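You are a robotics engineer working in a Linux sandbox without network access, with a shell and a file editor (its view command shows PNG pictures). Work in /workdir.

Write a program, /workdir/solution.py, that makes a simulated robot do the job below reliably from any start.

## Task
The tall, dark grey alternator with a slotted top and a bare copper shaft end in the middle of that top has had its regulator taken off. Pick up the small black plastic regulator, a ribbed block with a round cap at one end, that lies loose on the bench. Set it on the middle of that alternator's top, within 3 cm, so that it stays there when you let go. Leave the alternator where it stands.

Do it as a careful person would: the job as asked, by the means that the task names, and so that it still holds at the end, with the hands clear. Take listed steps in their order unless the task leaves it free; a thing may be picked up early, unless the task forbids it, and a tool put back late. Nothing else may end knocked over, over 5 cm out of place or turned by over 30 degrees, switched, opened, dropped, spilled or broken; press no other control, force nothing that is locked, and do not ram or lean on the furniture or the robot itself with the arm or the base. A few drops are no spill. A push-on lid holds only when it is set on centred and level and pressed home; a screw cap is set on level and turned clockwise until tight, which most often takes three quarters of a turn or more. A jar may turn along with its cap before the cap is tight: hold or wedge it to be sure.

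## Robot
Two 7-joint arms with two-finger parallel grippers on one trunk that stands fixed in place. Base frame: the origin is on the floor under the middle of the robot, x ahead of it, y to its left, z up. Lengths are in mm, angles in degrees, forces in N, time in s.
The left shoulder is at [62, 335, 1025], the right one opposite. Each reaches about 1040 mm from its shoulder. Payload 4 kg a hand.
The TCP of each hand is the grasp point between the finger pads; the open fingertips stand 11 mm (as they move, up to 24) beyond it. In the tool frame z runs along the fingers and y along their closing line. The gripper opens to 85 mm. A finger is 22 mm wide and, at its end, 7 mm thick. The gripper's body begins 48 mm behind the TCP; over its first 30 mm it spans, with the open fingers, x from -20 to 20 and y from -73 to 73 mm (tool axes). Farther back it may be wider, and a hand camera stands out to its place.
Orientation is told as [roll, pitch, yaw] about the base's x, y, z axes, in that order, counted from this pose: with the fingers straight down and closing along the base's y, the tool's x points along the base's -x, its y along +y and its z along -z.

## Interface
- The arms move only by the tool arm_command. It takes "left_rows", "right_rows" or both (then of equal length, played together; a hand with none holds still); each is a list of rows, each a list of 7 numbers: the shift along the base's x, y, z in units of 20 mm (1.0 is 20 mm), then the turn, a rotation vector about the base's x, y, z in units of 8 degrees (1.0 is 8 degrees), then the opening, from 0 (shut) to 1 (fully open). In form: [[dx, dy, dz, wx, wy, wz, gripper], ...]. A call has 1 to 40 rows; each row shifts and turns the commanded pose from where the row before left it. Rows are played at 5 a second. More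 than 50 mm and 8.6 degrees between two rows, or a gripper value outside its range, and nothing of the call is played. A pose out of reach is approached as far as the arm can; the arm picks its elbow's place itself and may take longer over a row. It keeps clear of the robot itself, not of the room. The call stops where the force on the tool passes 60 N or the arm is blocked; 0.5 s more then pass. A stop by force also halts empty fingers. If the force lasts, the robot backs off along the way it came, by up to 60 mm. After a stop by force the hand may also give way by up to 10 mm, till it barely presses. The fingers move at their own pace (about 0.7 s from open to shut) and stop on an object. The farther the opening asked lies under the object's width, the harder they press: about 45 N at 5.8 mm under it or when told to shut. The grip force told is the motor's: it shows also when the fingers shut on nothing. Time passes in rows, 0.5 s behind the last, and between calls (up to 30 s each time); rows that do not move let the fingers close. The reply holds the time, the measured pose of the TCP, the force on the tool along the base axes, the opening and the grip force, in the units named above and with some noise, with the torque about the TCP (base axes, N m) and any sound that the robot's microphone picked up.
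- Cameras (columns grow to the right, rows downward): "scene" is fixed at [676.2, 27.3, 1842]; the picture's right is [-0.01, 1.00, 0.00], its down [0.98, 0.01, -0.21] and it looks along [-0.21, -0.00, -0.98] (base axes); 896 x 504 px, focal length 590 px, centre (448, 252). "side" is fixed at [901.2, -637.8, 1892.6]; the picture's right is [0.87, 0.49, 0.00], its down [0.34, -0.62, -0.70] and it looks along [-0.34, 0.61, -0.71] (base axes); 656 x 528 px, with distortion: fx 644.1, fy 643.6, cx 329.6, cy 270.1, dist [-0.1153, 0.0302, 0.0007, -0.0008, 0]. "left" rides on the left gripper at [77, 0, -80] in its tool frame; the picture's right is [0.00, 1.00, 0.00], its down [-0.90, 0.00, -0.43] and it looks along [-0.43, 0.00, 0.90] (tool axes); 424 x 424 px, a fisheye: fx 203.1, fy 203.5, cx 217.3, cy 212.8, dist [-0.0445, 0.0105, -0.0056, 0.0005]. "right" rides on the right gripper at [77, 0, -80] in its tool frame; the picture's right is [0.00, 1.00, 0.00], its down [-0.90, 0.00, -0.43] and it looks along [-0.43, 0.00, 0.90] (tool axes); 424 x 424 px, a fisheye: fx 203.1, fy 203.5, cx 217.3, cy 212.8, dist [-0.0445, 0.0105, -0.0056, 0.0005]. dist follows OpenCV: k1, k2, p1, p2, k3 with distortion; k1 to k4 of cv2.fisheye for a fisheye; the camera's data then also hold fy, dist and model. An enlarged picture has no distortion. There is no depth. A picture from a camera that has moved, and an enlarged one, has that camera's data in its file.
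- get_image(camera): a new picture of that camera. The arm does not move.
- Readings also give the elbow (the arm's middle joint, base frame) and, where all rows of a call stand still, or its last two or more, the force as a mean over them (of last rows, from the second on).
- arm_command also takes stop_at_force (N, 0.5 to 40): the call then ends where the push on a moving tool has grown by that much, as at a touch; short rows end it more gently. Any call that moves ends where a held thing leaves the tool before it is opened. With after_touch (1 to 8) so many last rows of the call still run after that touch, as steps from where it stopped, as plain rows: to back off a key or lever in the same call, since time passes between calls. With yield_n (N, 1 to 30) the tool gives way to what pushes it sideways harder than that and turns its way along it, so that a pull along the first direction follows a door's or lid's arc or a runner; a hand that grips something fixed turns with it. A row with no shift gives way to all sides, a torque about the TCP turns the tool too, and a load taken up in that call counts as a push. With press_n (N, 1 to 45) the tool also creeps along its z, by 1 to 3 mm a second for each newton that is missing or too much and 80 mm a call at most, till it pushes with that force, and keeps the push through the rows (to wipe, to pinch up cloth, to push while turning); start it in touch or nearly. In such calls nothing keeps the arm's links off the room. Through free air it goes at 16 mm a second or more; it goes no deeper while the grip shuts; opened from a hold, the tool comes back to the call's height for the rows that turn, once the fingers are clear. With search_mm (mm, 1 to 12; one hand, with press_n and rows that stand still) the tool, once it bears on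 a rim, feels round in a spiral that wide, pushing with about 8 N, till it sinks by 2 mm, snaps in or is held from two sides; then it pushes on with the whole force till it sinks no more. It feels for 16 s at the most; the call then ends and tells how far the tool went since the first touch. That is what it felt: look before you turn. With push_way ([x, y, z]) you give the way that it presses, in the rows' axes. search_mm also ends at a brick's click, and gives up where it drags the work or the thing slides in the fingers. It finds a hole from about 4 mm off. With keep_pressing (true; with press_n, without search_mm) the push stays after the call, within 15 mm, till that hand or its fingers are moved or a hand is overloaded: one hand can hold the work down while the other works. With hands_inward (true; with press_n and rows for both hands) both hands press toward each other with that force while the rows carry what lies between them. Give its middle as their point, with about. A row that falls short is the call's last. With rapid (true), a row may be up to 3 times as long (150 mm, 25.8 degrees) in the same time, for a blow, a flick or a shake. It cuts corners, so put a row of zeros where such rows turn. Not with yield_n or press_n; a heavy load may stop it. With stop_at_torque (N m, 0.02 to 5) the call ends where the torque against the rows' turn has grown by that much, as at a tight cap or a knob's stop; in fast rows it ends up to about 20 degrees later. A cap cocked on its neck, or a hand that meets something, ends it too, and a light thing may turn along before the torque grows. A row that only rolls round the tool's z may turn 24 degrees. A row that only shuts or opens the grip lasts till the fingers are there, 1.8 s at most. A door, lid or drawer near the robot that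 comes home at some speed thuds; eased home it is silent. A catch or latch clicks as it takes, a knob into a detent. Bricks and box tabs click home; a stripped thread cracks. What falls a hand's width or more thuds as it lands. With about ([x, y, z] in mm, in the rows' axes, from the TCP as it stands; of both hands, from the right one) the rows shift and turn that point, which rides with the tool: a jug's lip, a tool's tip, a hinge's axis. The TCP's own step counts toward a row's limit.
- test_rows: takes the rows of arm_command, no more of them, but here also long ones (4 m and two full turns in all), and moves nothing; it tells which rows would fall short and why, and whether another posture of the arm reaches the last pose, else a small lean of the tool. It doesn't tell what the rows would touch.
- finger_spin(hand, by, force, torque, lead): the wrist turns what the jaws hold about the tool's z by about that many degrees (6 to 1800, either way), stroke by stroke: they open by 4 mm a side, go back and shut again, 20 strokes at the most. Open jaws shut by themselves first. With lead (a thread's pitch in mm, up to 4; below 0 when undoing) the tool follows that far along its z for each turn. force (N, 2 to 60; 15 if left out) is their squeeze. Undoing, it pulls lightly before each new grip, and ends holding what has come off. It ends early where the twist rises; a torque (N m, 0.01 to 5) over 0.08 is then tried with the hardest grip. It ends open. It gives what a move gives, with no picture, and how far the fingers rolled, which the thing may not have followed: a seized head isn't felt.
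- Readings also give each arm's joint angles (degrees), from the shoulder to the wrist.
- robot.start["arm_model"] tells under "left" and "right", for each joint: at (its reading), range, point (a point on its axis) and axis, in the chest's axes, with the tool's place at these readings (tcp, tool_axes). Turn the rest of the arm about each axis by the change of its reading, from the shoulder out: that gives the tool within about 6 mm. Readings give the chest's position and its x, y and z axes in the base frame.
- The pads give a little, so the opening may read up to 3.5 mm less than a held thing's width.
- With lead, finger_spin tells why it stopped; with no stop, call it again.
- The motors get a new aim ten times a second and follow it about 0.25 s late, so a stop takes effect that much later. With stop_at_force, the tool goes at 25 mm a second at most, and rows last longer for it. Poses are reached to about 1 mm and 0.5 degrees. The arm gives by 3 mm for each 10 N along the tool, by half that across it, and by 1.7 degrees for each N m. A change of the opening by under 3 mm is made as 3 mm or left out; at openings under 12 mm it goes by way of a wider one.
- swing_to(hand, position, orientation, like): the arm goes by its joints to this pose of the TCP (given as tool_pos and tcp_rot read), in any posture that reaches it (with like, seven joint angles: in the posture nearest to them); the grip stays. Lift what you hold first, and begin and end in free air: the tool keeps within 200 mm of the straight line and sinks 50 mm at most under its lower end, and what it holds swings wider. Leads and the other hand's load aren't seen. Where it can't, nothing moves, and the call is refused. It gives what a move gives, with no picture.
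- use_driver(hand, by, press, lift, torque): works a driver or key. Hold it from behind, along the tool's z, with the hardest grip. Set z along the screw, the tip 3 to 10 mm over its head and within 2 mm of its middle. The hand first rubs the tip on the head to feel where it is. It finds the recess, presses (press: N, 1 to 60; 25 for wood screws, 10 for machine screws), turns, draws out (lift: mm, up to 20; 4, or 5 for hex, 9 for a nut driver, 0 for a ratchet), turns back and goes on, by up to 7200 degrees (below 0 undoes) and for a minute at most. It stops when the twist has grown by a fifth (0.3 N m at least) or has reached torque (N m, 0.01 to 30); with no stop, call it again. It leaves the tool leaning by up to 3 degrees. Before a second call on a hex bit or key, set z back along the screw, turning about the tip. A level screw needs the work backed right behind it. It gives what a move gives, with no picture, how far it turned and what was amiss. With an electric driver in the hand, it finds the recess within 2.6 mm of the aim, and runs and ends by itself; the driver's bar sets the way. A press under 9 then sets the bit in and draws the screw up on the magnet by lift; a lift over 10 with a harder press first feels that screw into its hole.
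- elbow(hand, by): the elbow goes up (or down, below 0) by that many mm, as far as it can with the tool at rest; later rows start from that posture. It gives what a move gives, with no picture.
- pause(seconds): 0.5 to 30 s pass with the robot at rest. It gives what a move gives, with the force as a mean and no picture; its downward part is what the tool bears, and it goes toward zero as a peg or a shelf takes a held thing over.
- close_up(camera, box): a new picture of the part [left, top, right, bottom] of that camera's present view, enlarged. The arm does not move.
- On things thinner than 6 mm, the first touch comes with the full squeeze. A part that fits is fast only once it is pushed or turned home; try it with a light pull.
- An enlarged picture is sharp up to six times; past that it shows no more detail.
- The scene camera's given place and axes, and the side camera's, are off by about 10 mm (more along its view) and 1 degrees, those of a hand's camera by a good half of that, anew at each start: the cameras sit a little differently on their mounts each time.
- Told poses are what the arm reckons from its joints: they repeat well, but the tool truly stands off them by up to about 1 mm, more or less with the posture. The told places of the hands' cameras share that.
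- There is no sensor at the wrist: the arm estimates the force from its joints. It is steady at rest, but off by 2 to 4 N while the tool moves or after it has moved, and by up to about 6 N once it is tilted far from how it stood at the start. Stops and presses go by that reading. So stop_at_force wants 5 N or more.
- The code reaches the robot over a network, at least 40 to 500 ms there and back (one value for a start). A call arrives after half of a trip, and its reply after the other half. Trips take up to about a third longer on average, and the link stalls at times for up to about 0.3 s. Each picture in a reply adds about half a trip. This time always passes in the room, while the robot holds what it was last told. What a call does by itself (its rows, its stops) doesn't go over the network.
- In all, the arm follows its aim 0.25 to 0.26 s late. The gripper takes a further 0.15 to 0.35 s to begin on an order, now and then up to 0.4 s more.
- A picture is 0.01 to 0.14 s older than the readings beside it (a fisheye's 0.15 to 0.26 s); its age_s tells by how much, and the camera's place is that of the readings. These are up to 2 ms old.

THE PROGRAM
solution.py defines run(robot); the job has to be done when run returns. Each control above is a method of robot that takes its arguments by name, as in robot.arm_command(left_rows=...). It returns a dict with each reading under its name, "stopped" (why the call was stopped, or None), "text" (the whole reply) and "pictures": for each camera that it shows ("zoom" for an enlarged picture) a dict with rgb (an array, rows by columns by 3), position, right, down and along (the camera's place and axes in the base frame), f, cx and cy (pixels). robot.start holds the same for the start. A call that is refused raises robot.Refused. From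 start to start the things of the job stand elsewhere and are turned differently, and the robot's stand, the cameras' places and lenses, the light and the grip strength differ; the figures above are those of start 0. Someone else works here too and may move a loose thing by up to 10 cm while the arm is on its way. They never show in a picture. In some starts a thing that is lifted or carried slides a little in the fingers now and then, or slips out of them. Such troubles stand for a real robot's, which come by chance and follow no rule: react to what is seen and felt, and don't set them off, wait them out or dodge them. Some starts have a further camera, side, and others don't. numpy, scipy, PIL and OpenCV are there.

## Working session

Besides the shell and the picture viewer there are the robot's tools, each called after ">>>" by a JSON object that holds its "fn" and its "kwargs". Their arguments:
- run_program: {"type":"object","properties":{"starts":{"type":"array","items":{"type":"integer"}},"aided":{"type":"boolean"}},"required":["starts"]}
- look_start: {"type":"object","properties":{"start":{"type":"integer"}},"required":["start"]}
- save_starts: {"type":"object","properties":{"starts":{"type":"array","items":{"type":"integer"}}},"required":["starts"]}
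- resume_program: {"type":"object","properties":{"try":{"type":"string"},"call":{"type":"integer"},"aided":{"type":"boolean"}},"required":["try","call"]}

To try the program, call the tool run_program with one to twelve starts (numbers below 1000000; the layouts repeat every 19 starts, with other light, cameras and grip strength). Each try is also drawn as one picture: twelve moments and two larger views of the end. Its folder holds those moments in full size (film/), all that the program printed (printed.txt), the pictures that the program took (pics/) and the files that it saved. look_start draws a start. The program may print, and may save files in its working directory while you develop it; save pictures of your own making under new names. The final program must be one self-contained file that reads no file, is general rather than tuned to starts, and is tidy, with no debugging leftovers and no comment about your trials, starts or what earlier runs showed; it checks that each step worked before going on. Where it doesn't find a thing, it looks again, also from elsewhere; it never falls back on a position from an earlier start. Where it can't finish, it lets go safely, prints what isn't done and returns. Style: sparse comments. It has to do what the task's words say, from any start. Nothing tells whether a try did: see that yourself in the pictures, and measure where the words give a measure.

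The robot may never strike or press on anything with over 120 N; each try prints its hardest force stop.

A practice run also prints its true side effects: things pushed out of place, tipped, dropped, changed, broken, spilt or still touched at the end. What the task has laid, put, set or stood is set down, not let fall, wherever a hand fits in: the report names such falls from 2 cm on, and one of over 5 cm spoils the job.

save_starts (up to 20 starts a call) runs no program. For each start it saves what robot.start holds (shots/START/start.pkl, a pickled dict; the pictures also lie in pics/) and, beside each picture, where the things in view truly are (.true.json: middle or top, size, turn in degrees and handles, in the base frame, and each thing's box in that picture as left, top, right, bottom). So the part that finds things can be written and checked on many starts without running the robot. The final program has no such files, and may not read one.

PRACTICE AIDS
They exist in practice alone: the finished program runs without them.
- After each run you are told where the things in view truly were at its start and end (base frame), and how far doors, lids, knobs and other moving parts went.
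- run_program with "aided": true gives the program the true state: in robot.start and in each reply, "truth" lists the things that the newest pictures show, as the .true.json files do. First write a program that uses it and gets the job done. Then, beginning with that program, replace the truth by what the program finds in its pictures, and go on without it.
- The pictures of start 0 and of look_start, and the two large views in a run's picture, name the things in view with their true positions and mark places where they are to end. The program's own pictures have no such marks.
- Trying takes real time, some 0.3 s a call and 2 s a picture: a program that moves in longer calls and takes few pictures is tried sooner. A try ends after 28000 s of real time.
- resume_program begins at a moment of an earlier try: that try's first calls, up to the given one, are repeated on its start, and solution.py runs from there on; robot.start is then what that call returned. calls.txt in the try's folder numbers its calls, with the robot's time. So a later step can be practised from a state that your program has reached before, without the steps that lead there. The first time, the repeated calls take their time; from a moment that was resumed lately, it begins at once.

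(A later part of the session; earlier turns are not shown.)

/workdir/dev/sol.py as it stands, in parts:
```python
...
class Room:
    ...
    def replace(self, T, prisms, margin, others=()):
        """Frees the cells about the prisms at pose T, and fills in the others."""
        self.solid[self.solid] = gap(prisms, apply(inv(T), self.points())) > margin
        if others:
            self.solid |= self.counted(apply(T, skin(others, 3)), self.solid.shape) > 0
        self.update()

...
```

>>> {"fn": "run_program", "kwargs": {"starts": [2,3,4,5,6,9,10,11], "aided": true}}

```text
start 2: the program ran to its end; ended at 254 s after 104 calls; force stops 0; side effects: none; picture: runs/015_start2/film.png
truly, at the start (base frame, mm): spare regulator middle [699.0, 95.0, 894.0], turned -178.0 degrees; dirty alternator middle [675.0, -58.0, 956.0], turned -78.0 degrees; red test probe middle [584.0, 51.0, 885.0], turned -22.0 degrees; red test lead middle [551.0, 85.0, 831.0]; black test probe middle [619.0, -11.0, 885.0], turned -26.0 degrees; cross bit middle [613.0, 310.0, 890.0], turned -103.0 degrees; cross bit middle [613.0, 324.0, 890.0], turned -105.0 degrees; red tool tin middle [621.0, 312.0, 892.0], turned -19.0 degrees; black test lead middle [551.0, 54.0, 806.0]; flat bit middle [652.0, 296.0, 890.0], turned -114.0 degrees; hand impact driver middle [659.0, -314.0, 895.0], turned -75.0 degrees
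truly, at the end (base frame, mm): spare regulator middle [720.0, 72.0, 894.0], turned 177.0 degrees; dirty alternator middle [675.0, -58.0, 956.0], turned -78.0 degrees; battery release button middle [811.0, 74.0, 914.0], slid to -0.0 (shut 0.0, open 2.0); multimeter dial middle [703.0, 212.0, 915.0], turned to 0.0 degrees (shut -100.0, open 100.0); digital multimeter middle [712.0, 213.0, 901.0], turned -86.0 degrees; wrench battery middle [824.0, 26.0, 901.0], turned 105.0 degrees; red test probe middle [584.0, 51.0, 885.0], turned -22.0 degrees; yellow hold button middle [728.0, 234.0, 912.0], slid to -0.0 (shut 0.0, open 2.0); cordless impact wrench middle [819.0, 43.0, 1013.0], turned 105.0 degrees; black test probe middle [619.0, -11.0, 885.0], turned -26.0 degrees; wrench socket middle [787.0, 163.0, 1070.0], turned to 0.0 degrees (shut 0.0, open 360.0); small nut middle [804.0, -40.0, 882.0], turned -90.0 degrees; red test lead middle [551.0, 85.0, 831.0]; black test lead middle [551.0, 54.0, 806.0]; vented cover middle [789.0, -105.0, 891.0], turned -82.0 degrees; flat bit middle [652.0, 296.0, 890.0], turned -114.0 degrees
truly, parts that move: wrench trigger slides from 0 (shut) to 7 (open) mm: -0 at the start, -0 to -0 on the way, -0 at the end; wrench socket turns from 0 (shut) to 360 (open) degrees: 0 at the start, 0 to 0 on the way, 0 at the end; battery release button slides from 0 (shut) to 2 (open) mm: -0 at the start, -0 to -0 on the way, -0 at the end; multimeter dial turns from -100 (shut) to 100 (open) degrees: 0 at the start, 0 to 0 on the way, 0 at the end; yellow hold button slides from 0 (shut) to 2 (open) mm: -0 at the start, -0 to -0 on the way, -0 at the end; red spray button slides from 0 (shut) to 2 (open) mm: -0 at the start, -0 to -0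 on the way, -0 at the end; red tin lid turns from 0 (shut) to 180 (open) degrees: 180 at the start, 180 to 180 on the way, 180 at the end
Not yet: the regulator is no longer where it was.
Not yet: the alternator is no longer where it was.
Not done: the regulator is not known to rest on the middle of the alternator.

start 3: the program ran to its end; ended at 291 s after 117 calls; force stops 0; side effects: none; picture: runs/015_start3/film.png
truly, at the start (base frame, mm): spare regulator middle [720.0, 95.0, 894.0], turned -9.0 degrees; dirty alternator middle [675.0, -58.0, 956.0], turned -78.0 degrees; red test probe middle [584.0, 51.0, 885.0], turned -22.0 degrees; black test probe middle [619.0, -11.0, 885.0], turned -26.0 degrees; red test lead middle [551.0, 85.0, 831.0]; cross bit middle [613.0, 310.0, 890.0], turned -103.0 degrees
truly, at the end (base frame, mm): spare regulator middle [685.0, -56.0, 1037.0], turned -83.0 degrees; dirty alternator middle [675.0, -58.0, 956.0], turned -78.0 degrees; cordless impact wrench middle [819.0, 43.0, 1013.0], turned 105.0 degrees; wrench socket middle [787.0, 163.0, 1070.0], turned to 0.0 degrees (shut 0.0, open 360.0); black test probe middle [619.0, -11.0, 885.0], turned -26.0 degrees; red test probe middle [584.0, 51.0, 885.0], turned -22.0 degrees; vented cover middle [789.0, -105.0, 891.0], turned -82.0 degrees; small nut middle [804.0, -40.0, 882.0], turned -90.0 degrees; wrench battery middle [824.0, 26.0, 901.0], turned 105.0 degrees; claw rotor middle [951.0, -43.0, 944.0], turned -120.0 degrees; multimeter dial middle [703.0, 212.0, 915.0], turned to 0.0 degrees (shut -100.0, open 100.0); plain cover middle [892.0, -166.0, 898.0], turned -89.0 degrees; red test lead middle [551.0, 85.0, 831.0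]; hand impact driver middle [659.0, -314.0, 895.0], turned -75.0 degrees; rear housing middle [835.0, -278.0, 917.0], turned 98.0 degrees; digital multimeter middle [712.0, 213.0, 901.0], turned -86.0 degrees
truly, parts that move: wrench trigger slides from 0 (shut) to 7 (open) mm: -0 at the start, -0 to -0 on the way, -0 at the end; wrench socket turns from 0 (shut) to 360 (open) degrees: 0 at the start, 0 to 0 on the way, 0 at the end; multimeter dial turns from -100 (shut) to 100 (open) degrees: 0 at the start, 0 to 0 on the way, 0 at the end; yellow hold button slides from 0 (shut) to 2 (open) mm: -0 at the start, -0 to -0 on the way, -0 at the end; red spray button slides from 0 (shut) to 2 (open) mm: -0 at the start, -0 to -0 on the way, -0 at the end; red tin lid turns from 0 (shut) to 180 (open) degrees: 180 at the start, 180 to 180 on the way, 180 at the end; battery release button slides from 0 (shut) to 2 (open) mm: -0 at the start, -0 to -0 on the way, -0 at the end
Not yet: the hand was stopped on its way.
Done: the regulator rests on the alternator, 10 mm from the middle.

start 4: the program ran to its end; ended at 148 s after 64 calls; force stops 0; side effects: none; picture: runs/015_start4/film.png
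truly, at the start (base frame, mm): spare regulator middle [667.0, 98.0, 894.0], turned 8.0 degrees; dirty alternator middle [625.0, -58.0, 956.0], turned -78.0 degrees; red test probe middle [534.0, 51.0, 885.0], turned -22.0 degrees; black test probe middle [569.0, -11.0, 885.0], turned -26.0 degrees; red test lead middle [501.0, 85.0, 831.0]; wrench socket middle [737.0, 163.0, 1070.0], turned to 0.0 degrees (shut 0.0, open 360.0); cross bit middle [563.0, 310.0, 890.0], turned -103.0 degrees; red tool tin middle [571.0, 312.0, 892.0], turned -19.0 degrees; cross bit middle [563.0, 324.0, 890.0], turned -105.0 degrees; multimeter dial middle [653.0, 212.0, 915.0], turned to 0.0 degrees (shut -100.0, open 100.0); black test lead middle [501.0, 54.0, 806.0]; flat bit middle [602.0, 296.0, 890.0], turned -114.0 degrees; hand impact driver middle [609.0, -314.0, 895.0], turned -75.0 degrees; flat bit middle [601.0, 307.0, 890.0], turned -117.0 degrees; digital multimeter middle [662.0, 213.0, 901.0], turned -86.0 degrees; yellow hold button middle [678.0, 234.0, 912.0], slid to -0.0 (shut 0.0, open 2.0)
truly, at the end (base frame, mm): spare regulator middle [628.0, -56.0, 1037.0], turned 51.0 degrees; dirty alternator middle [625.0, -58.0, 956.0], turned -78.0 degrees; cordless impact wrench middle [769.0, 43.0, 1013.0], turned 105.0 degrees; wrench socket middle [737.0, 163.0, 1070.0], turned to 0.0 degrees (shut 0.0, open 360.0); black test probe middle [569.0, -11.0, 885.0], turned -26.0 degrees; red test probe middle [534.0, 51.0, 885.0], turned -22.0 degrees; battery release button middle [761.0, 74.0, 914.0], slid to -0.0 (shut 0.0, open 2.0); vented cover middle [739.0, -105.0, 891.0], turned -82.0 degrees; wrench battery middle [774.0, 26.0, 901.0], turned 105.0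 degrees; multimeter dial middle [653.0, 212.0, 915.0], turned to 0.0 degrees (shut -100.0, open 100.0); small nut middle [754.0, -40.0, 882.0], turned -90.0 degrees; red test lead middle [501.0, 85.0, 831.0]; digital multimeter middle [662.0, 213.0, 901.0], turned -86.0 degrees; yellow hold button middle [678.0, 234.0, 912.0], slid to -0.0 (shut 0.0, open 2.0); black test lead middle [501.0, 54.0, 806.0]; red screwdriver middle [615.0, -391.0, 893.0], turned -74.0 degrees
truly, parts that move: wrench socket turns from 0 (shut) to 360 (open) degrees: 0 at the start, 0 to 0 on the way, 0 at the end; multimeter dial turns from -100 (shut) to 100 (open) degrees: 0 at the start, 0 to 0 on the way, 0 at the end; yellow hold button slides from 0 (shut) to 2 (open) mm: -0 at the start, -0 to -0 on the way, -0 at the end; wrench trigger slides from 0 (shut) to 7 (open) mm: -0 at the start, -0 to -0 on the way, -0 at the end; battery release button slides from 0 (shut) to 2 (open) mm: -0 at the start, -0 to -0 on the way, -0 at the end; red spray button slides from 0 (shut) to 2 (open) mm: -0 at the start, -0 to -0 on the way, -0 at the end; red tin lid turns from 0 (shut) to 180 (open) degrees: 180 at the start, 180 to 180 on the way, 180 at the end
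Done: the regulator rests on the alternator, 3 mm from the middle.

start 5: the program ran to its end; ended at 260 s after 101 calls; force stops 0; side effects: none; picture: runs/015_start5/film.png
truly, at the start (base frame, mm): spare regulator middle [744.0, 110.0, 894.0], turned -162.0 degrees; dirty alternator middle [725.0, -58.0, 956.0], turned -78.0 degrees; red test probe middle [634.0, 51.0, 885.0], turned -22.0 degrees; black test probe middle [669.0, -11.0, 885.0], turned -26.0 degrees
truly, at the end (base frame, mm): spare regulator middle [751.0, 111.0, 894.0], turned -176.0 degrees; dirty alternator middle [725.0, -58.0, 956.0], turned -78.0 degrees; multimeter dial middle [753.0, 212.0, 915.0], turned to 0.0 degrees (shut -100.0, open 100.0); digital multimeter middle [762.0, 213.0, 901.0], turned -86.0 degrees; red test probe middle [634.0, 51.0, 885.0], turned -22.0 degrees; wrench trigger middle [866.0, 54.0, 1020.0], slid to -0.0 (shut 0.0, open 7.0); wrench socket middle [837.0, 163.0, 1070.0], turned to 0.0 degrees (shut 0.0, open 360.0); black test probe middle [669.0, -11.0, 885.0], turned -26.0 degrees; wrench battery middle [874.0, 26.0, 901.0], turned 105.0 degrees; wrench direction switch middle [869.0, 33.0, 1038.0], slid to -3.0 (shut -3.0, open 3.0); cordless impact wrench middle [869.0, 43.0, 1013.0], turned 105.0 degrees; red test lead middle [601.0, 85.0, 831.0]; flat bit middle [702.0, 296.0, 890.0], turned -114.0 degrees; small nut middle [854.0, -40.0, 882.0], turned -90.0 degrees; flat bit middle [701.0, 307.0, 890.0], turned -117.0 degrees; black test lead middle [601.0, 54.0, 806.0]
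truly, parts that move: wrench socket turns from 0 (shut) to 360 (open) degrees: 0 at the start, 0 to 0 on the way, 0 at the end; multimeter dial turns from -100 (shut) to 100 (open) degrees: 0 at the start, 0 to 0 on the way, 0 at the end; wrench trigger slides from 0 (shut) to 7 (open) mm: -0 at the start, -0 to -0 on the way, -0 at the end; red spray button slides from 0 (shut) to 2 (open) mm: -0 at the start, -0 to -0 on the way, -0 at the end; red tin lid turns from 0 (shut) to 180 (open) degrees: 180 at the start, 180 to 180 on the way, 180 at the end; battery release button slides from 0 (shut) to 2 (open) mm: -0 at the start, -0 to -0 on the way, -0 at the end; wrench direction switch slides from -3 (shut) to 3 (open) mm: -3 at the start, -3 to -3 on the way, -3 at the end
Not yet: the alternator is no longer where it was.
Not yet: the alternator is no longer where it was.
Not done: the regulator is not known to rest on the middle of the alternator.

start 6: the program ran to its end; ended at 208 s after 97 calls; force stops 0; side effects: none; picture: runs/015_start6/film.png
truly, at the start (base frame, mm): spare regulator middle [752.0, 117.0, 894.0], turned 110.0 degrees; dirty alternator middle [725.0, -58.0, 956.0], turned -78.0 degrees; cross bit middle [663.0, 310.0, 890.0], turned -103.0 degrees; cross bit middle [663.0, 324.0, 890.0], turned -105.0 degrees; red tool tin middle [671.0, 313.0, 892.0], turned -19.0 degrees; red test probe middle [634.0, 51.0, 885.0], turned -22.0 degrees; flat bit middle [702.0, 296.0, 890.0], turned -113.0 degrees; flat bit middle [701.0, 307.0, 890.0], turned -117.0 degrees; red test lead middle [601.0, 85.0, 831.0]; red tin lid middle [691.0, 369.0, 892.0], turned to 180.0 degrees (shut 0.0, open 180.0); black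 test probe middle [669.0, -11.0, 885.0], turned -26.0 degrees; multimeter dial middle [753.0, 212.0, 915.0], turned to 0.0 degrees (shut -100.0, open 100.0)
truly, at the end (base frame, mm): spare regulator middle [726.0, -57.0, 1037.0], turned 71.0 degrees; dirty alternator middle [725.0, -58.0, 956.0], turned -78.0 degrees; wrench socket middle [837.0, 163.0, 1070.0], turned to 0.0 degrees (shut 0.0, open 360.0); red spray button middle [827.0, 384.0, 1079.0], slid to -0.0 (shut 0.0, open 2.0); multimeter dial middle [753.0, 212.0, 915.0], turned to 0.0 degrees (shut -100.0, open 100.0); cordless impact wrench middle [869.0, 43.0, 1013.0], turned 105.0 degrees; wrench trigger middle [866.0, 55.0, 1020.0], slid to -0.0 (shut 0.0, open 7.0); cross bit middle [663.0, 310.0, 890.0], turned -103.0 degrees; flat bit middle [702.0, 296.0, 890.0], turned -113.0 degrees; red tool tin middle [671.0, 313.0, 892.0], turned -19.0 degrees; digital multimeter middle [762.0, 213.0, 901.0], turned -86.0 degrees; cross bit middle [663.0, 324.0, 890.0], turned -105.0 degrees; flat bit middle [701.0, 307.0, 890.0], turned -117.0 degrees; red test probe middle [634.0, 51.0, 885.0], turned -22.0 degrees; red tin lid middle [691.0, 369.0, 892.0], turned to 180.0 degrees (shut 0.0, open 180.0); penetrating oil can middle [846.0, 373.0, 974.0], turned -111.0 degrees
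truly, parts that move: red tin lid turns from 0 (shut) to 180 (open) degrees: 180 at the start, 180 to 180 on the way, 180 at the end; multimeter dial turns from -100 (shut) to 100 (open) degrees: 0 at the start, 0 to 0 on the way, 0 at the end; wrench socket turns from 0 (shut) to 360 (open) degrees: 0 at the start, 0 to 0 on the way, 0 at the end; battery release button slides from 0 (shut) to 2 (open) mm: -0 at the start, -0 to -0 on the way, -0 at the end; red spray button slides from 0 (shut) to 2 (open) mm: -0 at the start, -0 to -0 on the way, -0 at the end; wrench trigger slides from 0 (shut) to 7 (open) mm: -0 at the start, -0 to -0 on the way, -0 at the end
Not yet: there is no free way for the hand.
Not yet: the alternator was not found.
Not done: the regulator is not known to rest on the middle of the alternator.

start 9: the program ran to its end; ended at 212 s after 97 calls; force stops 0; side effects: none; picture: runs/015_start9/film.png
truly, at the start (base frame, mm): spare regulator middle [713.0, 80.0, 894.0], turned -85.0 degrees; dirty alternator middle [675.0, -58.0, 956.0], turned -78.0 degrees; red test probe middle [584.0, 51.0, 885.0], turned -22.0 degrees; black test probe middle [619.0, -11.0, 885.0], turned -26.0 degrees; red test lead middle [551.0, 85.0, 831.0]; cross bit middle [613.0, 310.0, 890.0], turned -103.0 degrees; cross bit middle [613.0, 324.0, 890.0], turned -105.0 degrees; red tool tin middle [621.0, 313.0, 892.0], turned -19.0 degrees; black test lead middle [551.0, 54.0, 806.0]; flat bit middle [652.0, 296.0, 890.0], turned -113.0 degrees
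truly, at the end (base frame, mm): spare regulator middle [680.0, -59.0, 1037.0], turned -129.0 degrees; dirty alternator middle [675.0, -58.0, 956.0], turned -78.0 degrees; wrench socket middle [787.0, 163.0, 1070.0], turned to 0.0 degrees (shut 0.0, open 360.0); red spray button middle [777.0, 384.0, 1079.0], slid to -0.0 (shut 0.0, open 2.0); cordless impact wrench middle [819.0, 43.0, 1013.0], turned 105.0 degrees; multimeter dial middle [703.0, 212.0, 915.0], turned to 0.0 degrees (shut -100.0, open 100.0); yellow hold button middle [728.0, 234.0, 912.0], slid to -0.0 (shut 0.0, open 2.0); digital multimeter middle [712.0, 213.0, 901.0], turned -86.0 degrees; flat bit middle [652.0, 296.0, 890.0], turned -113.0 degrees; penetrating oil can middle [796.0, 373.0, 974.0], turned -111.0 degrees; flat bit middle [651.0, 307.0, 890.0], turned -117.0 degrees; cross bit middle [613.0, 310.0, 890.0], turned -103.0 degrees; red tool tin middle [621.0, 313.0, 892.0], turned -19.0 degrees; cross bit middle [613.0, 324.0, 890.0], turned -105.0 degrees; red tin lid middle [641.0, 369.0, 892.0], turned to 180.0 degrees (shut 0.0, open 180.0); red test probe middle [584.0, 51.0, 885.0], turned -22.0 degrees
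truly, parts that move: wrench trigger slides from 0 (shut) to 7 (open) mm: -0 at the start, -0 to -0 on the way, -0 at the end; wrench socket turns from 0 (shut) to 360 (open) degrees: 0 at the start, 0 to 0 on the way, 0 at the end; battery release button slides from 0 (shut) to 2 (open) mm: -0 at the start, -0 to -0 on the way, -0 at the end; multimeter dial turns from -100 (shut) to 100 (open) degrees: 0 at the start, 0 to 0 on the way, 0 at the end; yellow hold button slides from 0 (shut) to 2 (open) mm: -0 at the start, -0 to -0 on the way, -0 at the end; red spray button slides from 0 (shut) to 2 (open) mm: -0 at the start, -0 to -0 on the way, -0 at the end; red tin lid turns from 0 (shut) to 180 (open) degrees: 180 at the start, 180 to 180 on the way, 180 at the end
Not yet: the regulator is no longer where it was.
Not yet: the alternator was not found.
Not done: the regulator is not known to rest on the middle of the alternator.

start 10: the program ran to its end; ended at 143 s after 63 calls; force stops 0; side effects: none; picture: runs/015_start10/film.png
truly, at the start (base frame, mm): spare regulator middle [752.0, 111.0, 894.0], turned -16.0 degrees; dirty alternator middle [725.0, -58.0, 956.0], turned -78.0 degrees; red test probe middle [634.0, 51.0, 885.0], turned -22.0 degrees
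truly, at the end (base frame, mm): spare regulator middle [729.0, -57.0, 1037.0], turned 52.0 degrees; dirty alternator middle [725.0, -58.0, 956.0], turned -78.0 degrees; cordless impact wrench middle [869.0, 43.0, 1013.0], turned 105.0 degrees; wrench socket middle [837.0, 163.0, 1070.0], turned to 0.0 degrees (shut 0.0, open 360.0); black test probe middle [669.0, -11.0, 885.0], turned -26.0 degrees; red test probe middle [634.0, 51.0, 885.0], turned -22.0 degrees; vented cover middle [839.0, -105.0, 891.0], turned -82.0 degrees; small nut middle [854.0, -40.0, 882.0], turned -90.0 degrees; wrench battery middle [874.0, 27.0, 901.0], turned 105.0 degrees; red test lead middle [601.0, 85.0, 831.0]; multimeter dial middle [753.0, 212.0, 915.0], turned to 0.0 degrees (shut -100.0, open 100.0); black test lead middle [601.0, 54.0, 806.0]; digital multimeter middle [762.0, 213.0, 901.0], turned -86.0 degrees; hand impact driver middle [709.0, -314.0, 895.0], turned -75.0 degrees; claw rotor middle [1001.0, -43.0, 944.0], turned -120.0 degrees; flat bit middle [702.0, 296.0, 890.0], turned -113.0 degrees
truly, parts that move: wrench socket turns from 0 (shut) to 360 (open) degrees: 0 at the start, 0 to 0 on the way, 0 at the end; multimeter dial turns from -100 (shut) to 100 (open) degrees: 0 at the start, 0 to 0 on the way, 0 at the end; red spray button slides from 0 (shut) to 2 (open) mm: -0 at the start, -0 to -0 on the way, -0 at the end; wrench trigger slides from 0 (shut) to 7 (open) mm: -0 at the start, -0 to -0 on the way, -0 at the end; red tin lid turns from 0 (shut) to 180 (open) degrees: 180 at the start, 180 to 180 on the way, 180 at the end; battery release button slides from 0 (shut) to 2 (open) mm: -0 at the start, -0 to -0 on the way, -0 at the end
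Done: the regulator rests on the alternator, 3 mm from the middle.

start 11: the program ran to its end; ended at 179 s after 97 calls; force stops 0; side effects: none; picture: runs/015_start11/film.png
truly, at the start (base frame, mm): spare regulator middle [738.0, 155.0, 894.0], turned 0.0 degrees; dirty alternator middle [725.0, -8.0, 956.0], turned -78.0 degrees; red test probe middle [634.0, 101.0, 885.0], turned -22.0 degrees; red test lead middle [602.0, 135.0, 831.0]
truly, at the end (base frame, mm): spare regulator middle [726.0, -7.0, 1037.0], turned 59.0 degrees; dirty alternator middle [725.0, -8.0, 956.0], turned -78.0 degrees; wrench socket middle [837.0, 213.0, 1070.0], turned to 0.0 degrees (shut 0.0, open 360.0); cordless impact wrench middle [870.0, 93.0, 1013.0], turned 105.0 degrees; wrench trigger middle [866.0, 104.0, 1020.0], slid to -0.0 (shut 0.0, open 7.0); multimeter dial middle [753.0, 262.0, 915.0], turned to 0.0 degrees (shut -100.0, open 100.0); red spray button middle [827.0, 434.0, 1079.0], slid to -0.0 (shut 0.0, open 2.0); red test probe middle [634.0, 101.0, 885.0], turned -22.0 degrees; digital multimeter middle [762.0, 263.0, 901.0], turned -86.0 degrees; cross bit middle [663.0, 360.0, 890.0], turned -103.0 degrees; flat bit middle [702.0, 346.0, 890.0], turned -114.0 degrees; red tool tin middle [671.0, 362.0, 892.0], turned -19.0 degrees; flat bit middle [701.0, 357.0, 890.0], turned -117.0 degrees; cross bit middle [663.0, 374.0, 890.0], turned -105.0 degrees; black test probe middle [669.0, 39.0, 885.0], turned -26.0 degrees; red test lead middle [602.0, 135.0, 831.0]
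truly, parts that move: wrench trigger slides from 0 (shut) to 7 (open) mm: -0 at the start, -0 to -0 on the way, -0 at the end; wrench socket turns from 0 (shut) to 360 (open) degrees: 0 at the start, 0 to 0 on the way, 0 at the end; multimeter dial turns from -100 (shut) to 100 (open) degrees: 0 at the start, 0 to 0 on the way, 0 at the end; red spray button slides from 0 (shut) to 2 (open) mm: -0 at the start, -0 to -0 on the way, -0 at the end; red tin lid turns from 0 (shut) to 180 (open) degrees: 180 at the start, 180 to 180 on the way, 180 at the end; battery release button slides from 0 (shut) to 2 (open) mm: -0 at the start, -0 to -0 on the way, -0 at the end
Not yet: there is no free way for the hand.
Not yet: the alternator was not found.
Not done: the regulator is not known to rest on the middle of the alternator.
```

```bash
cd /workdir; cat > dev/lg.py <<'E'
import sys,re
# prints a run's log without the survey moves
for d in sys.argv[1:]:
    print('==',d)
    for l in open(f'/workdir/runs/{d}/log.txt'):
        if 'gNone' in l and 'w85' in l or 'calibrate' in l or ' test every' in l or ' zoom' in l and '-z' not in d and 0: continue
        l=re.sub(r' +',' ',l.rstrip()); l=re.sub(r'F\[[^]]*\] ','',l); l=l.replace('the force on the tool changed by as much as was asked','TOUCH'); l=re.sub(r'; the commanded.*','',l)
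        l=re.sub(r'\(\d+\.\ds\) ','',l).replace('.0,',',').replace('.0]',']').replace('(left hand)','').replace('[ ','[')
        print(l[:200])
E
python3 dev/lg.py 015_start2 015_start3 | grep -v 'seat\|route\|zoom'
```

```text
== 015_start2
 find_alternator bench 881.4 [675. -57.9 1024.3] rpy [-0. -0. 12.1] true [675, -58, 956]
 find_regulator 0.53 [698.3 94.7 894.8] rpy [0. 0. -177.1] ; 0.28 [699.1 87.7 896.9] rpy [-0. -0. 9.8] ; 0.18 [966.9 105.1 896. ] rpy [-0. 0. -176.2]
 picks (1.9s)
 m57 w29 [699.8 65.9 910.7] lean 32 az 107 flip roll 80 slack 13.2
 m52 w42 [697.1 114.7 909.6] lean 36 az 95 flip roll 98 slack 10.1
 m49 w29 [698.9 65.3 912.5] lean 22 az 122 low roll -120 slack 13.2
 m39 w42 [698.7 104.6 909.9] lean 19 az 109 low roll -119 slack 18.5
#39 74.7s 6rows gNone [625. 183.2 1219.9] lean 20 az 181 flip q7 -89.1 w51.2 | reg [699, 95, 894] yaw -178.0 tilt 0
#40 82.2s 30rows g15 [651.7 141.8 1104.6] lean 20 az 131 flip q7 -8.5 w51.2 | reg [699, 95, 894] yaw -178.0 tilt 0
#41 89.0s 27rows g15 [690.6 93.2 958. ] lean 32 az 107 flip q7 72.2 w51.2 | reg [719, 72, 894] yaw 180.0 tilt 0
 search reg score 0.10 mid [701.7 92.8 894.8] rpy [-0. -0. -175.8] moved [3.3 -1.9 -0. ]
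#44 104.5s 30rows g15 [601.4 -19.7 1190.8] lean 25 az 162 low q7 130.5 w51.2 | reg [719, 72, 894] yaw 180.0 tilt 0
#45 107.0s 5rows g15 [624.3 -39. 1225.8] lean 28 az 170 low q7 150.3 w51.2 | reg [719, 72, 894] yaw 180.0 tilt 0
 find_alternator bench 883.8 [674.1 -57.5 1026.1] rpy [-0. -0. 12.1] true [675, -58, 956]
 find_regulator 0.54 [717.6 72.2 897.4] rpy [0. 0. -179.6] ; 0.23 [717.6 70.4 897.3] rpy [-0. -0. 4.5] ; 0.23 [628.9 -301.6 896.9] rpy [0. -0. 91.9]
 picks (1.6s)
 m51 w29 [715. 50.6 914.6] lean 43 az 107 flip roll 99 slack 9.1
 m49 w42 [715.5 88.6 912. ] lean 42 az 111 flip roll 95 slack 10.7
 m45 w29 [716.6 44.9 914.3] lean 35 az 117 low roll -104 slack 3.4
 m41 w42 [717.6 82. 913.6] lean 25 az 116 low roll -116 slack 2.0
#83 176.7s 6rows gNone [624.2 203.9 1220.4] lean 20 az 180 flip q7 -89.5 w51.2 | reg [719, 72, 894] yaw 180.0 tilt 0
#84 185.4s 30rows g15 [587.1 184.2 1081.6] lean 23 az 126 flip q7 -7.4 w51.2 | reg [719, 72, 894] yaw 180.0 tilt 0
#85 196.0s 30rows g15 [679.3 102.1 965.2] lean 40 az 108 flip q7 76.9 w51.2 | reg [719, 72, 894] yaw 180.0 tilt 0
#86 197.9s 4rows g15 [703.6 85.8 955. ] lean 43 az 107 flip q7 85.5 w51.2 | reg [719, 72, 894] yaw 180.0 tilt 0
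 search reg score 0.72 mid [717.7 74. 895.8] rpy [0. -0. -180.] moved [0.1 1.8 -1.7]
#89 202.1s 4rows g10 [715. 52.2 911.4] lean 43 az 107 flip q7 85.9 w51.2 | reg [719, 72, 894] yaw 180.0 tilt 0
#90 202.9s 1rows g10 [715. 52.4 914.4] lean 43 az 107 flip q7 85.6 w51.2 | reg [719, 72, 894] yaw 180.0 tilt 0
 search reg score 0.42 mid [717.5 74.5 895.6] rpy [-0. -0. -179.9] moved [-0.2 0.5 -0.2]
#93 206.8s 6rows gNone [715.1 52.3 914.6] lean 43 az 107 flip q7 85.7 w28.0 | reg [719, 72, 895] yaw 178.0 tilt 2
#94 208.0s 1rows g15 [715.2 52.7 928.9] lean 43 az 107 flip q7 84.6 w28.0 | reg [719, 73, 910] yaw 178.0 tilt 3
#95 223.9s 30rows g15 [649.5 -50.9 1077.9] lean 42 az 132 flip q7 34.2 w28.0 | reg [645, -31, 1059] yaw -157.0 tilt 3
#96 226.6s 4rows g15 [685.7 -80. 1087.5] lean 43 az 135 flip q7 27.3 w28.0 | reg [680, -60, 1068] yaw -154.0 tilt 3
 search reg score 0.71 mid [677.9 -60. 1072.5] rpy [-1. 3.4 -156.4] moved [0.3 -0.6 4.2]
 search alt score 0.00 [674.1 -57.5 1026.1] rpy [-0. -0. 12.1]
#99 230.1s 5rows gNone [685.7 -79.9 1087.7] lean 43 az 135 flip q7 27.3 w28.0 | reg [680, -60, 1068] yaw -154.0 tilt 3
#100 245.6s 30rows g15 [707.1 59.6 933.3] lean 42 az 107 flip q7 84.1 w28.0 | reg [711, 80, 914] yaw 179.0 tilt 2
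#101 246.7s 1rows g15 [715.2 52.5 929.5] lean 43 az 107 flip q7 84.3 w28.0 | reg [720, 73, 910] yaw 178.0 tilt 3
#102 248.9s 8rows g5 [715.6 52.5 915. ] lean 43 az 107 flip q7 85.0 w28.0 | reg [720, 72, 896] yaw 178.0 tilt 2
#103 251.1s 6rows gNone [715.5 52.5 914.9] lean 43 az 107 flip q7 85.0 w42.4 | reg [720, 72, 894] yaw 177.0 tilt 0
#104 253.9s 3rows g15 [704.9 88.2 955.7] lean 43 az 107 flip q7 85.9 w42.4 | reg [720, 72, 894] yaw 177.0 tilt 0
== 015_start3
 find_alternator bench 882.4 [674.9 -57. 1025. ] rpy [-0. -0. 12.] true [675, -58, 956]
 find_regulator 0.49 [718.9 96.2 895.7] rpy [0. -0. -9.4] ; 0.26 [720.8 101.7 896. ] rpy [0. 0. 164.1] ; 0.20 [630.2 -300.7 896.7] rpy [0. -0. 94.1]
 picks (1.7s)
 m52 w29 [720.5 123.9 915.2] lean 30 az 223 flip roll -98 slack 8.1
 m48 w29 [720.4 134.5 914.5] lean 37 az 105 flip roll 103 slack 9.9
 m30 w42 [715.2 90.5 911.7] lean 26 az 107 flip roll 78 slack -0.7
#39 84.7s 6rows gNone [624.4 184.4 1220.2] lean 20 az 180 flip q7 -88.8 w51.2 | reg [720, 95, 894] yaw -9.0 tilt 0
#40 96.9s 24rows g15 [701.3 105.7 963.3] lean 30 az 224 flip q7 -83.8 w51.2 | reg [720, 95, 894] yaw -9.0 tilt 0
 search reg score 0.71 mid [719.4 94.1 895.1] rpy [-0. 0. -8.7] moved [0.5 -2.1 -0.7]
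#43 101.9s 4rows g10 [720.5 122.3 914.7] lean 30 az 223 flip q7 -84.2 w51.2 | reg [720, 95, 894] yaw -9.0 tilt 0
 search reg score 0.55 mid [719.4 93.8 894.8] rpy [-0.1 0. -8.5] moved [0. -0.4 -0.2]
#46 106.3s 6rows gNone [720.7 121.4 916.7] lean 30 az 224 flip q7 -84.5 w28.8 | reg [719, 95, 896] yaw -13.0 tilt 4
#47 107.8s 1rows g15 [720.2 121.8 929.7] lean 30 az 224 flip q7 -83.9 w28.8 | reg [718, 96, 910] yaw -13.0 tilt 4
#48 108.8s 1rows g15 [721.4 121.9 931.3] lean 30 az 224 flip q7 -83.8 w28.8 | reg [719, 96, 911] yaw -13.0 tilt 4
#49 111.8s 30rows g15 [701.7 116.6 955.4] lean 30 az 223 flip q7 -81.9 w0.0 | reg [711, 101, 894] yaw -6.0 tilt 0 stopped in row 3 : the held thing left the tool
#50 113.7s 5rows gNone [701.8 116.7 955.4] lean 29 az 222 flip q7 -81.9 w0.0 | reg [711, 101, 894] yaw -6.0 tilt 0
#51 127.6s 30rows g15 [610.5 57.9 1205.7] lean 26 az 201 flip q7 20.9 w0.0 | reg [711, 101, 894] yaw -6.0 tilt 0
#52 135.4s 30rows g15 [570.5 -15.7 1203.7] lean 27 az 177 low q7 110.3 w0.0 | reg [711, 101, 894] yaw -6.0 tilt 0
#53 138.8s 10rows g15 [624.5 -37.8 1225.2] lean 28 az 170 low q7 151.1 w0.0 | reg [711, 101, 894] yaw -6.0 tilt 0
 find_alternator bench 881.1 [675.4 -57.4 1024. ] rpy [-0. -0. 12.] true [675, -58, 956]
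 find_regulator 0.48 [711.3 101.6 894.4] rpy [0. -0. -6.8] ; 0.27 [712.7 106.4 894.9] rpy [0. 0. 167.8] ; 0.17 [624. -306.1 894.1] rpy [-0. 0. -63.2]
 picks (1.5s)
 m55 w29 [713. 130.9 913.3] lean 28 az 232 flip roll -102 slack 9.9
 m51 w29 [712.4 138.4 911.9] lean 36 az 103 flip roll 101 slack 11.3
 m51 w42 [707.8 99.7 909.7] lean 39 az 102 flip roll 96 slack 8.7
 m32 w42 [708.1 95. 910.2] lean 20 az 111 low roll -111 slack 11.5
#91 220.6s 6rows gNone [624.9 204.6 1220.8] lean 20 az 180 flip q7 -89.0 w51.2 | reg [711, 101, 894] yaw -6.0 tilt 0
#92 233.0s 25rows g15 [697. 109.6 961.2] lean 28 az 232 flip q7 -92.2 w51.2 | reg [711, 101, 894] yaw -6.0 tilt 0
 search reg score 0.76 mid [711.7 99.8 894.4] rpy [-0.1 0.1 -5.5] moved [0.4 -1.8 0. ]
#95 238.1s 4rows g10 [713.2 128.9 912.6] lean 28 az 234 flip q7 -93.4 w51.2 | reg [711, 101, 894] yaw -6.0 tilt 0
 search reg score 0.57 mid [711.6 99.1 894.2] rpy [-0.1 0. -5.1] moved [-0.1 -0.7 -0.2]
#98 242.8s 6rows gNone [713.3 129.1 914.1] lean 28 az 234 flip q7 -93.3 w28.0 | reg [710, 101, 897] yaw -10.0 tilt 5
#99 244.2s 1rows g15 [712.9 128.4 928.4] lean 28 az 234 flip q7 -92.7 w28.0 | reg [710, 100, 911] yaw -10.0 tilt 5
#100 258.4s 30rows g15 [626. 5.6 1105.6] lean 22 az 184 flip q7 -52.1 w28.0 | reg [602, -12, 1091] yaw -57.0 tilt 9
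#101 263.5s 12rows g15 [709.4 -52.6 1085.4] lean 28 az 156 flip q7 -19.3 w28.0 | reg [681, -55, 1068] yaw -89.0 tilt 5
 search reg score 0.59 mid [680.3 -55.5 1069.5] rpy [-1.7 -6.4 -88.2] moved [0. 1.1 4.7]
 search alt score 0.48 [675. -58.3 1024.1] rpy [-0. -0. 11.9]
#104 267.5s 2rows g8 [708.6 -54. 1067.3] lean 28 az 173 flip q7 -24.9 w28.0 | reg [681, -57, 1049] yaw -85.0 tilt 3
 search reg score 0.65 mid [679.8 -58.1 1051.1] rpy [-4.3 -2.3 -86.7] moved [-0.5 -0.5 1. ]
 search alt score 0.57 [674.5 -58.6 1024.1] rpy [-0. -0. 11.9]
#107 271.2s 1rows g8 [707.1 -53. 1067.3] lean 32 az 181 flip q7 -30.2 w28.0 | reg [681, -56, 1047] yaw -82.0 tilt 6
 search reg score 0.64 mid [679.2 -57.7 1049.1] rpy [0.3 0.9 -84.4] moved [-0.3 0.1 -0.2]
 search alt score 0.58 [674.1 -58.7 1024.1] rpy [-0. -0. 11.9]
#110 276.6s 12rows g5 [707.4 -53.6 1058.2] lean 32 az 180 flip q7 -31.0 w28.0 | reg [681, -57, 1038] yaw -81.0 tilt 5 stopped in row 10 : TOUCH
#111 279.0s 6rows gNone [707.4 -53.6 1058.3] lean 32 az 180 flip q7 -31.0 w42.0 | reg [685, -56, 1037] yaw -83.0 tilt 11
#112 282.0s 3rows g15 [678.4 -53.5 1105.3] lean 32 az 179 flip q7 -31.1 w42.4 | reg [685, -56, 1037] yaw -83.0 tilt 11
 search reg score 0.56 mid [683.9 -55.7 1037.2] rpy [-8. 0.6 -83.2] moved [4.8 2.6 -3.4]
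#115 288.8s 8rows g15 [651.7 -53.2 1177.1] lean 32 az 180 flip q7 -28.9 w42.4 | reg [685, -56, 1037] yaw -83.0 tilt 11
 search reg score 0.55 mid [684. -55.6 1037.1] rpy [-9.1 -1.1 -82.9] moved [0.2 0.1 -0.1]
```

```bash
cd /workdir; python3 dev/lg.py 015_start5 015_start6 015_start9 015_start11 | grep -v 'seat\|zoom' | grep 'search\|route\|find_\|==\|stopped\|w2[89]\|w4[12]\| m[0-9]' | cut -c1-170
```

```text
== 015_start5
 find_alternator bench 881.4 [726.2 -57.8 1023.7] rpy [-0. -0. 12.1] true [725, -58, 956]
 find_regulator 0.56 [744.6 111. 894.8] rpy [0. 0. -161.8] ; 0.24 [669.1 -304.3 895.5] rpy [0. -0. -57.3] ; 0.23 [747.2 105.3 895.2] rpy [0. -0. 23.]
 m59 w29 [753. 85.1 910.6] lean 33 az 112 flip roll 74 slack 10.8
 route 54 poses left 18.1
 search reg score 0.80 mid [743.8 111.2 894.2] rpy [-0. -0. -162.4] moved [-0.7 0.2 -0.6]
 search reg score 0.52 mid [743.4 111.1 894.1] rpy [-0. 0. -161.9] moved [-0.4 -0.1 -0.1]
#47 104.2s 6rows gNone [751.8 84.9 910.6] lean 33 az 111 flip q7 68.8 w28.9 | reg [744, 110, 894] yaw -163.0 tilt 0
#48 105.6s 1rows g15 [752.4 84.9 925.5] lean 33 az 111 flip q7 67.8 w28.9 | reg [745, 111, 909] yaw -166.0 tilt 0
 route 26 poses left 14.6
 search reg score 0.73 mid [731.3 -55.5 1068.7] rpy [-2.2 0.8 -143.3] moved [0.4 3.2 3.2]
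 search alt score 0.00 [726.1 -57.6 1023.7] rpy [-0. -0. 12.1]
 route 41 poses left 5.5
 find_alternator bench 882.5 [725.5 -57.8 1024.7] rpy [-0. -0. 12.] true [725, -58, 956]
 route 33 poses left 17.8
 search reg score 0.43 mid [735. -60.8 1062.5] rpy [4.4 -4.7 -137.1] moved [4.6 -1.7 -3.9]
 search alt score 0.00 [725.4 -57.7 1024.7] rpy [-0. -0. 12.]
 route 29 poses left 11.8
#99 256.1s 6rows gNone [752.2 85. 912.2] lean 33 az 111 flip q7 62.4 w42.0 | reg [751, 111, 894] yaw -176.0 tilt 0
#100 259.1s 3rows g15 [739.7 113.9 951.1] lean 33 az 111 flip q7 63.5 w42.0 | reg [751, 111, 894] yaw -176.0 tilt 0
#101 260.2s 1rows g15 [742.3 112.7 958.8] lean 33 az 110 flip q7 62.3 w42.0 | reg [751, 111, 894] yaw -176.0 tilt 0
== 015_start6
 find_alternator bench 882.1 [724.6 -57.8 1024.4] rpy [-0. -0. 12.] true [725, -58, 956]
 find_regulator 0.57 [751.3 117.2 895.4] rpy [0. 0. 110.3] ; 0.23 [747.4 116. 895.8] rpy [0. 0. -70.1] ; 0.22 [676.9 -300.2 897.4] rpy [-0. 0. 90.6]
 m59 w29 [723.2 107. 912.1] lean 21 az 197 flip roll -49 slack 9.9
 m52 w42 [761.3 121.1 910.1] lean 38 az 200 flip roll -75 slack 7.3
 route 25 poses left 21.3
 search reg score 0.80 mid [750.8 115.6 894.7] rpy [-0. -0. 110.2] moved [-0.5 -1.6 -0.6]
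 search reg score 0.79 mid [750.8 115.8 894.3] rpy [-0.1 -0. 110. ] moved [-0. 0.1 -0.4]
#47 108.5s 6rows gNone [722.6 105.7 911.5] lean 21 az 197 flip q7 -45.0 w28.8 | reg [752, 116, 894] yaw 111.0 tilt 0
#48 110.0s 1rows g15 [722.9 105.3 926.4] lean 21 az 197 flip q7 -44.5 w28.8 | reg [753, 116, 909] yaw 111.0 tilt 0
 route 30 poses left 1.0
#49 125.9s 30rows g15 [697.5 -44.3 1082.9] lean 21 az 154 flip q7 -6.7 w28.8 | reg [727, -55, 1064] yaw 72.0 tilt 2
 search reg score 0.61 mid [725.3 -54.5 1064.3] rpy [2.2 -1.3 72.3] moved [0.8 1.4 -0.8]
 search alt score 0.77 [723.8 -57.7 1024.9] rpy [-0. -0. 12.3]
#52 129.9s 1rows g8 [695.9 -46.8 1066.7] lean 23 az 153 flip q7 -7.8 w28.8 | reg [726, -58, 1050] yaw 72.0 tilt 1
 search reg score 0.60 mid [724.5 -57.7 1050.6] rpy [-0.5 -0.5 72.1] moved [0.1 -0. 0.7]
 search alt score 0.72 [724.2 -58. 1026.6] rpy [0. -0. 11.7]
#55 136.2s 13rows g5 [695.9 -45.8 1054.7] lean 23 az 151 flip q7 -7.3 w28.8 | reg [726, -57, 1037] yaw 72.0 tilt 2 stopped in row 13 : TOUCH
#56 138.6s 6rows gNone [696. -45.9 1054.7] lean 23 az 151 flip q7 -7.3 w42.9 | reg [726, -57, 1037] yaw 71.0 tilt 0
#57 141.7s 3rows g15 [676.7 -34.3 1105.1] lean 23 az 151 flip q7 -7.1 w42.9 | reg [726, -57, 1037] yaw 71.0 tilt 0
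 search reg score 0.49 mid [723.9 -57.7 1038.8] rpy [0.7 2.3 71.7] moved [-0.9 -0.9 0.4]
 route 9 poses left -16.5
 route 44 poses left 0.8
#60 154.9s 30rows g15 [605.5 89.1 1207.1] lean 26 az 166 low q7 102.7 w42.9 | reg [726, -57, 1037] yaw 71.0 tilt 0
#61 161.1s 14rows g15 [624.4 -38.9 1226.1] lean 28 az 170 low q7 150.2 w42.9 | reg [726, -57, 1037] yaw 71.0 tilt 0
 find_alternator bench 880.2 none true [725, -58, 956]
== 015_start9
 find_alternator bench 881.6 [675.3 -57.4 1024.2] rpy [-0. -0. 12.] true [675, -58, 956]
 find_regulator 0.61 [712.6 80.3 894.5] rpy [0. 0. -85.3] ; 0.30 [715.5 80.9 896.1] rpy [-0. -0. 97.1] ; 0.21 [627.9 -300.8 897.5] rpy [-0. 0. 92.1]
 m49 w29 [739.9 83.5 916.9] lean 35 az 150 low roll -153 slack 14.5
 m49 w29 [739.3 83.5 908.7] lean 55 az 166 flip roll -163 slack 8.4
 m47 w42 [695.2 81.3 907.6] lean 51 az 165 flip roll -161 slack 4.7
 route 24 poses left 29.7
 search reg score 0.63 mid [713.9 80.6 894.3] rpy [0. -0.1 -85.7] moved [1.3 0.3 -0.2]
 search reg score 0.58 mid [713.9 81. 895.4] rpy [0.3 -0.5 -86.4] moved [-0. 0.4 1.1]
#46 107.5s 6rows gNone [740.9 83.7 916.5] lean 36 az 150 low q7 -130.3 w28.8 | reg [714, 80, 894] yaw -85.0 tilt 0
#47 109.0s 1rows g15 [740.5 83.5 931.9] lean 36 az 150 low q7 -132.0 w28.8 | reg [713, 80, 909] yaw -85.0 tilt 0
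 route 25 poses left 14.7
#48 122.3s 25rows g15 [701.3 -76.3 1086.6] lean 35 az 105 low q7 -122.7 w28.8 | reg [680, -59, 1064] yaw -130.0 tilt 1
 search reg score 0.70 mid [680.5 -58.6 1065.7] rpy [-0.3 1.4 -130.8] moved [-0.2 0.2 0.1]
 search alt score 0.48 [676.6 -57. 1024. ] rpy [-0. -0. 11.8]
#51 126.6s 1rows g8 [700.7 -75.7 1070.4] lean 36 az 102 low q7 -119.3 w28.8 | reg [679, -59, 1048] yaw -131.0 tilt 0
 search reg score 0.66 mid [680.8 -57.5 1049.5] rpy [0.2 0.8 -131.4] moved [0.1 0.2 -0.1]
 search alt score 0.49 [676.5 -57.3 1023.7] rpy [-0. -0. 11.6]
#54 132.7s 12rows g5 [702.7 -75.5 1058.7] lean 36 az 103 low q7 -120.0 w28.8 | reg [680, -60, 1037] yaw -129.0 tilt 2 stopped in row 12 : TOUCH
#55 135.1s 6rows gNone [702.8 -75.5 1058.6] lean 36 az 103 low q7 -120.0 w42.8 | reg [680, -59, 1037] yaw -129.0 tilt 0
#56 138.2s 3rows g15 [694.9 -43.3 1103.9] lean 36 az 104 low q7 -120.7 w42.8 | reg [680, -59, 1037] yaw -129.0 tilt 0
 search reg score 0.35 mid [680.8 -58.8 1037.2] rpy [0.2 -0.5 -128.5] moved [-0.1 -0.4 -0.7]
 route 82 poses left 7.2
#59 149.1s 30rows g15 [683. -17.1 1093.2] lean 28 az 121 flip q7 -18.4 w42.8 | reg [680, -59, 1037] yaw -129.0 tilt 0
#60 156.0s 30rows g15 [671.8 -0.4 1090.4] lean 25 az 150 flip q7 79.8 w42.8 | reg [680, -59, 1037] yaw -129.0 tilt 0
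#61 163.6s 22rows g15 [623.8 -38.7 1225.8] lean 28 az 170 low q7 151.5 w42.8 | reg [680, -59, 1037] yaw -129.0 tilt 0
 find_alternator bench 879.5 none true [675, -58, 956]
== 015_start11
 find_alternator bench 880.9 [724.5 -8.8 1024.2] rpy [-0. -0. 12.] true [725, -8, 956]
 find_regulator 0.53 [737.1 154.2 894.1] rpy [0. -0. -0.8] ; 0.25 [738. 160.4 894.4] rpy [0. 0. 172.5] ; 0.20 [678. -255.7 893.8] rpy [0. -0. 91.4]
 m58 w29 [737.8 180.4 910.4] lean 18 az 99 flip roll 81 slack 14.5
 m55 w29 [736.6 181.8 911.9] lean 26 az 247 flip roll -97 slack 10.1
 m47 w42 [735.6 147.5 909.4] lean 26 az 106 flip roll 78 slack 18.1
 route 52 poses left 9.9
 search reg score 0.86 mid [736.5 155.4 894. ] rpy [-0. -0. -0.4] moved [-0.6 1.2 -0.1]
 search reg score 0.73 mid [736.2 155.7 894. ] rpy [0.3 0.7 -0.1] moved [-0.3 0.3 0. ]
#47 99.7s 6rows gNone [737. 181.6 910.1] lean 18 az 100 flip q7 77.7 w28.7 | reg [737, 155, 894] yaw 1.0 tilt 0
#48 100.9s 1rows g15 [736.4 181.6 925.6] lean 18 az 100 flip q7 77.1 w28.7 | reg [737, 155, 910] yaw 1.0 tilt 0
 route 29 poses left 17.2
#49 114.8s 29rows g15 [703.5 7.7 1081.5] lean 18 az 157 flip q7 0.9 w28.7 | reg [726, -7, 1065] yaw 56.0 tilt 1
 search reg score 0.64 mid [723.8 -7.7 1066.2] rpy [0. -0.2 56.3] moved [0. -0.1 0.6]
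 search alt score 0.70 [723.6 -8.8 1025.5] rpy [-0. -0. 10.8]
#52 117.9s 1rows g8 [703.1 6.7 1067.6] lean 19 az 159 flip q7 -2.0 w28.7 | reg [726, -7, 1051] yaw 59.0 tilt 1
 search reg score 0.57 mid [724.4 -8.2 1051.2] rpy [-0.1 -0. 59.1] moved [-0. -0.1 0.1]
 search alt score 0.70 [723.9 -9. 1025.9] rpy [-0. -0. 11.3]
#55 122.7s 12rows g5 [702.5 7. 1053.1] lean 19 az 159 flip q7 -2.4 w28.7 | reg [726, -7, 1037] yaw 59.0 tilt 1 stopped in row 12 : TOUCH
#56 124.8s 6rows gNone [702.2 6.7 1053.2] lean 19 az 159 flip q7 -2.4 w42.9 | reg [726, -7, 1037] yaw 59.0 tilt 0
#57 127.6s 3rows g15 [685.5 13.5 1104.8] lean 19 az 159 flip q7 -2.7 w42.9 | reg [726, -7, 1037] yaw 59.0 tilt 0
 search reg score 0.55 mid [724.2 -7.3 1038.2] rpy [0. 0.9 59.5] moved [-0.3 -0.1 0.2]
 route 29 poses left -44.3
 route 44 poses left 8.2
#60 138.4s 30rows g15 [622.2 22.2 1146.4] lean 25 az 167 low q7 100.8 w42.9 | reg [726, -7, 1037] yaw 59.0 tilt 0
#61 143.6s 14rows g15 [623. -37.9 1225.4] lean 28 az 170 low q7 151.4 w42.9 | reg [726, -7, 1037] yaw 59.0 tilt 0
 find_alternator bench 881.8 none true [725, -8, 956]
```

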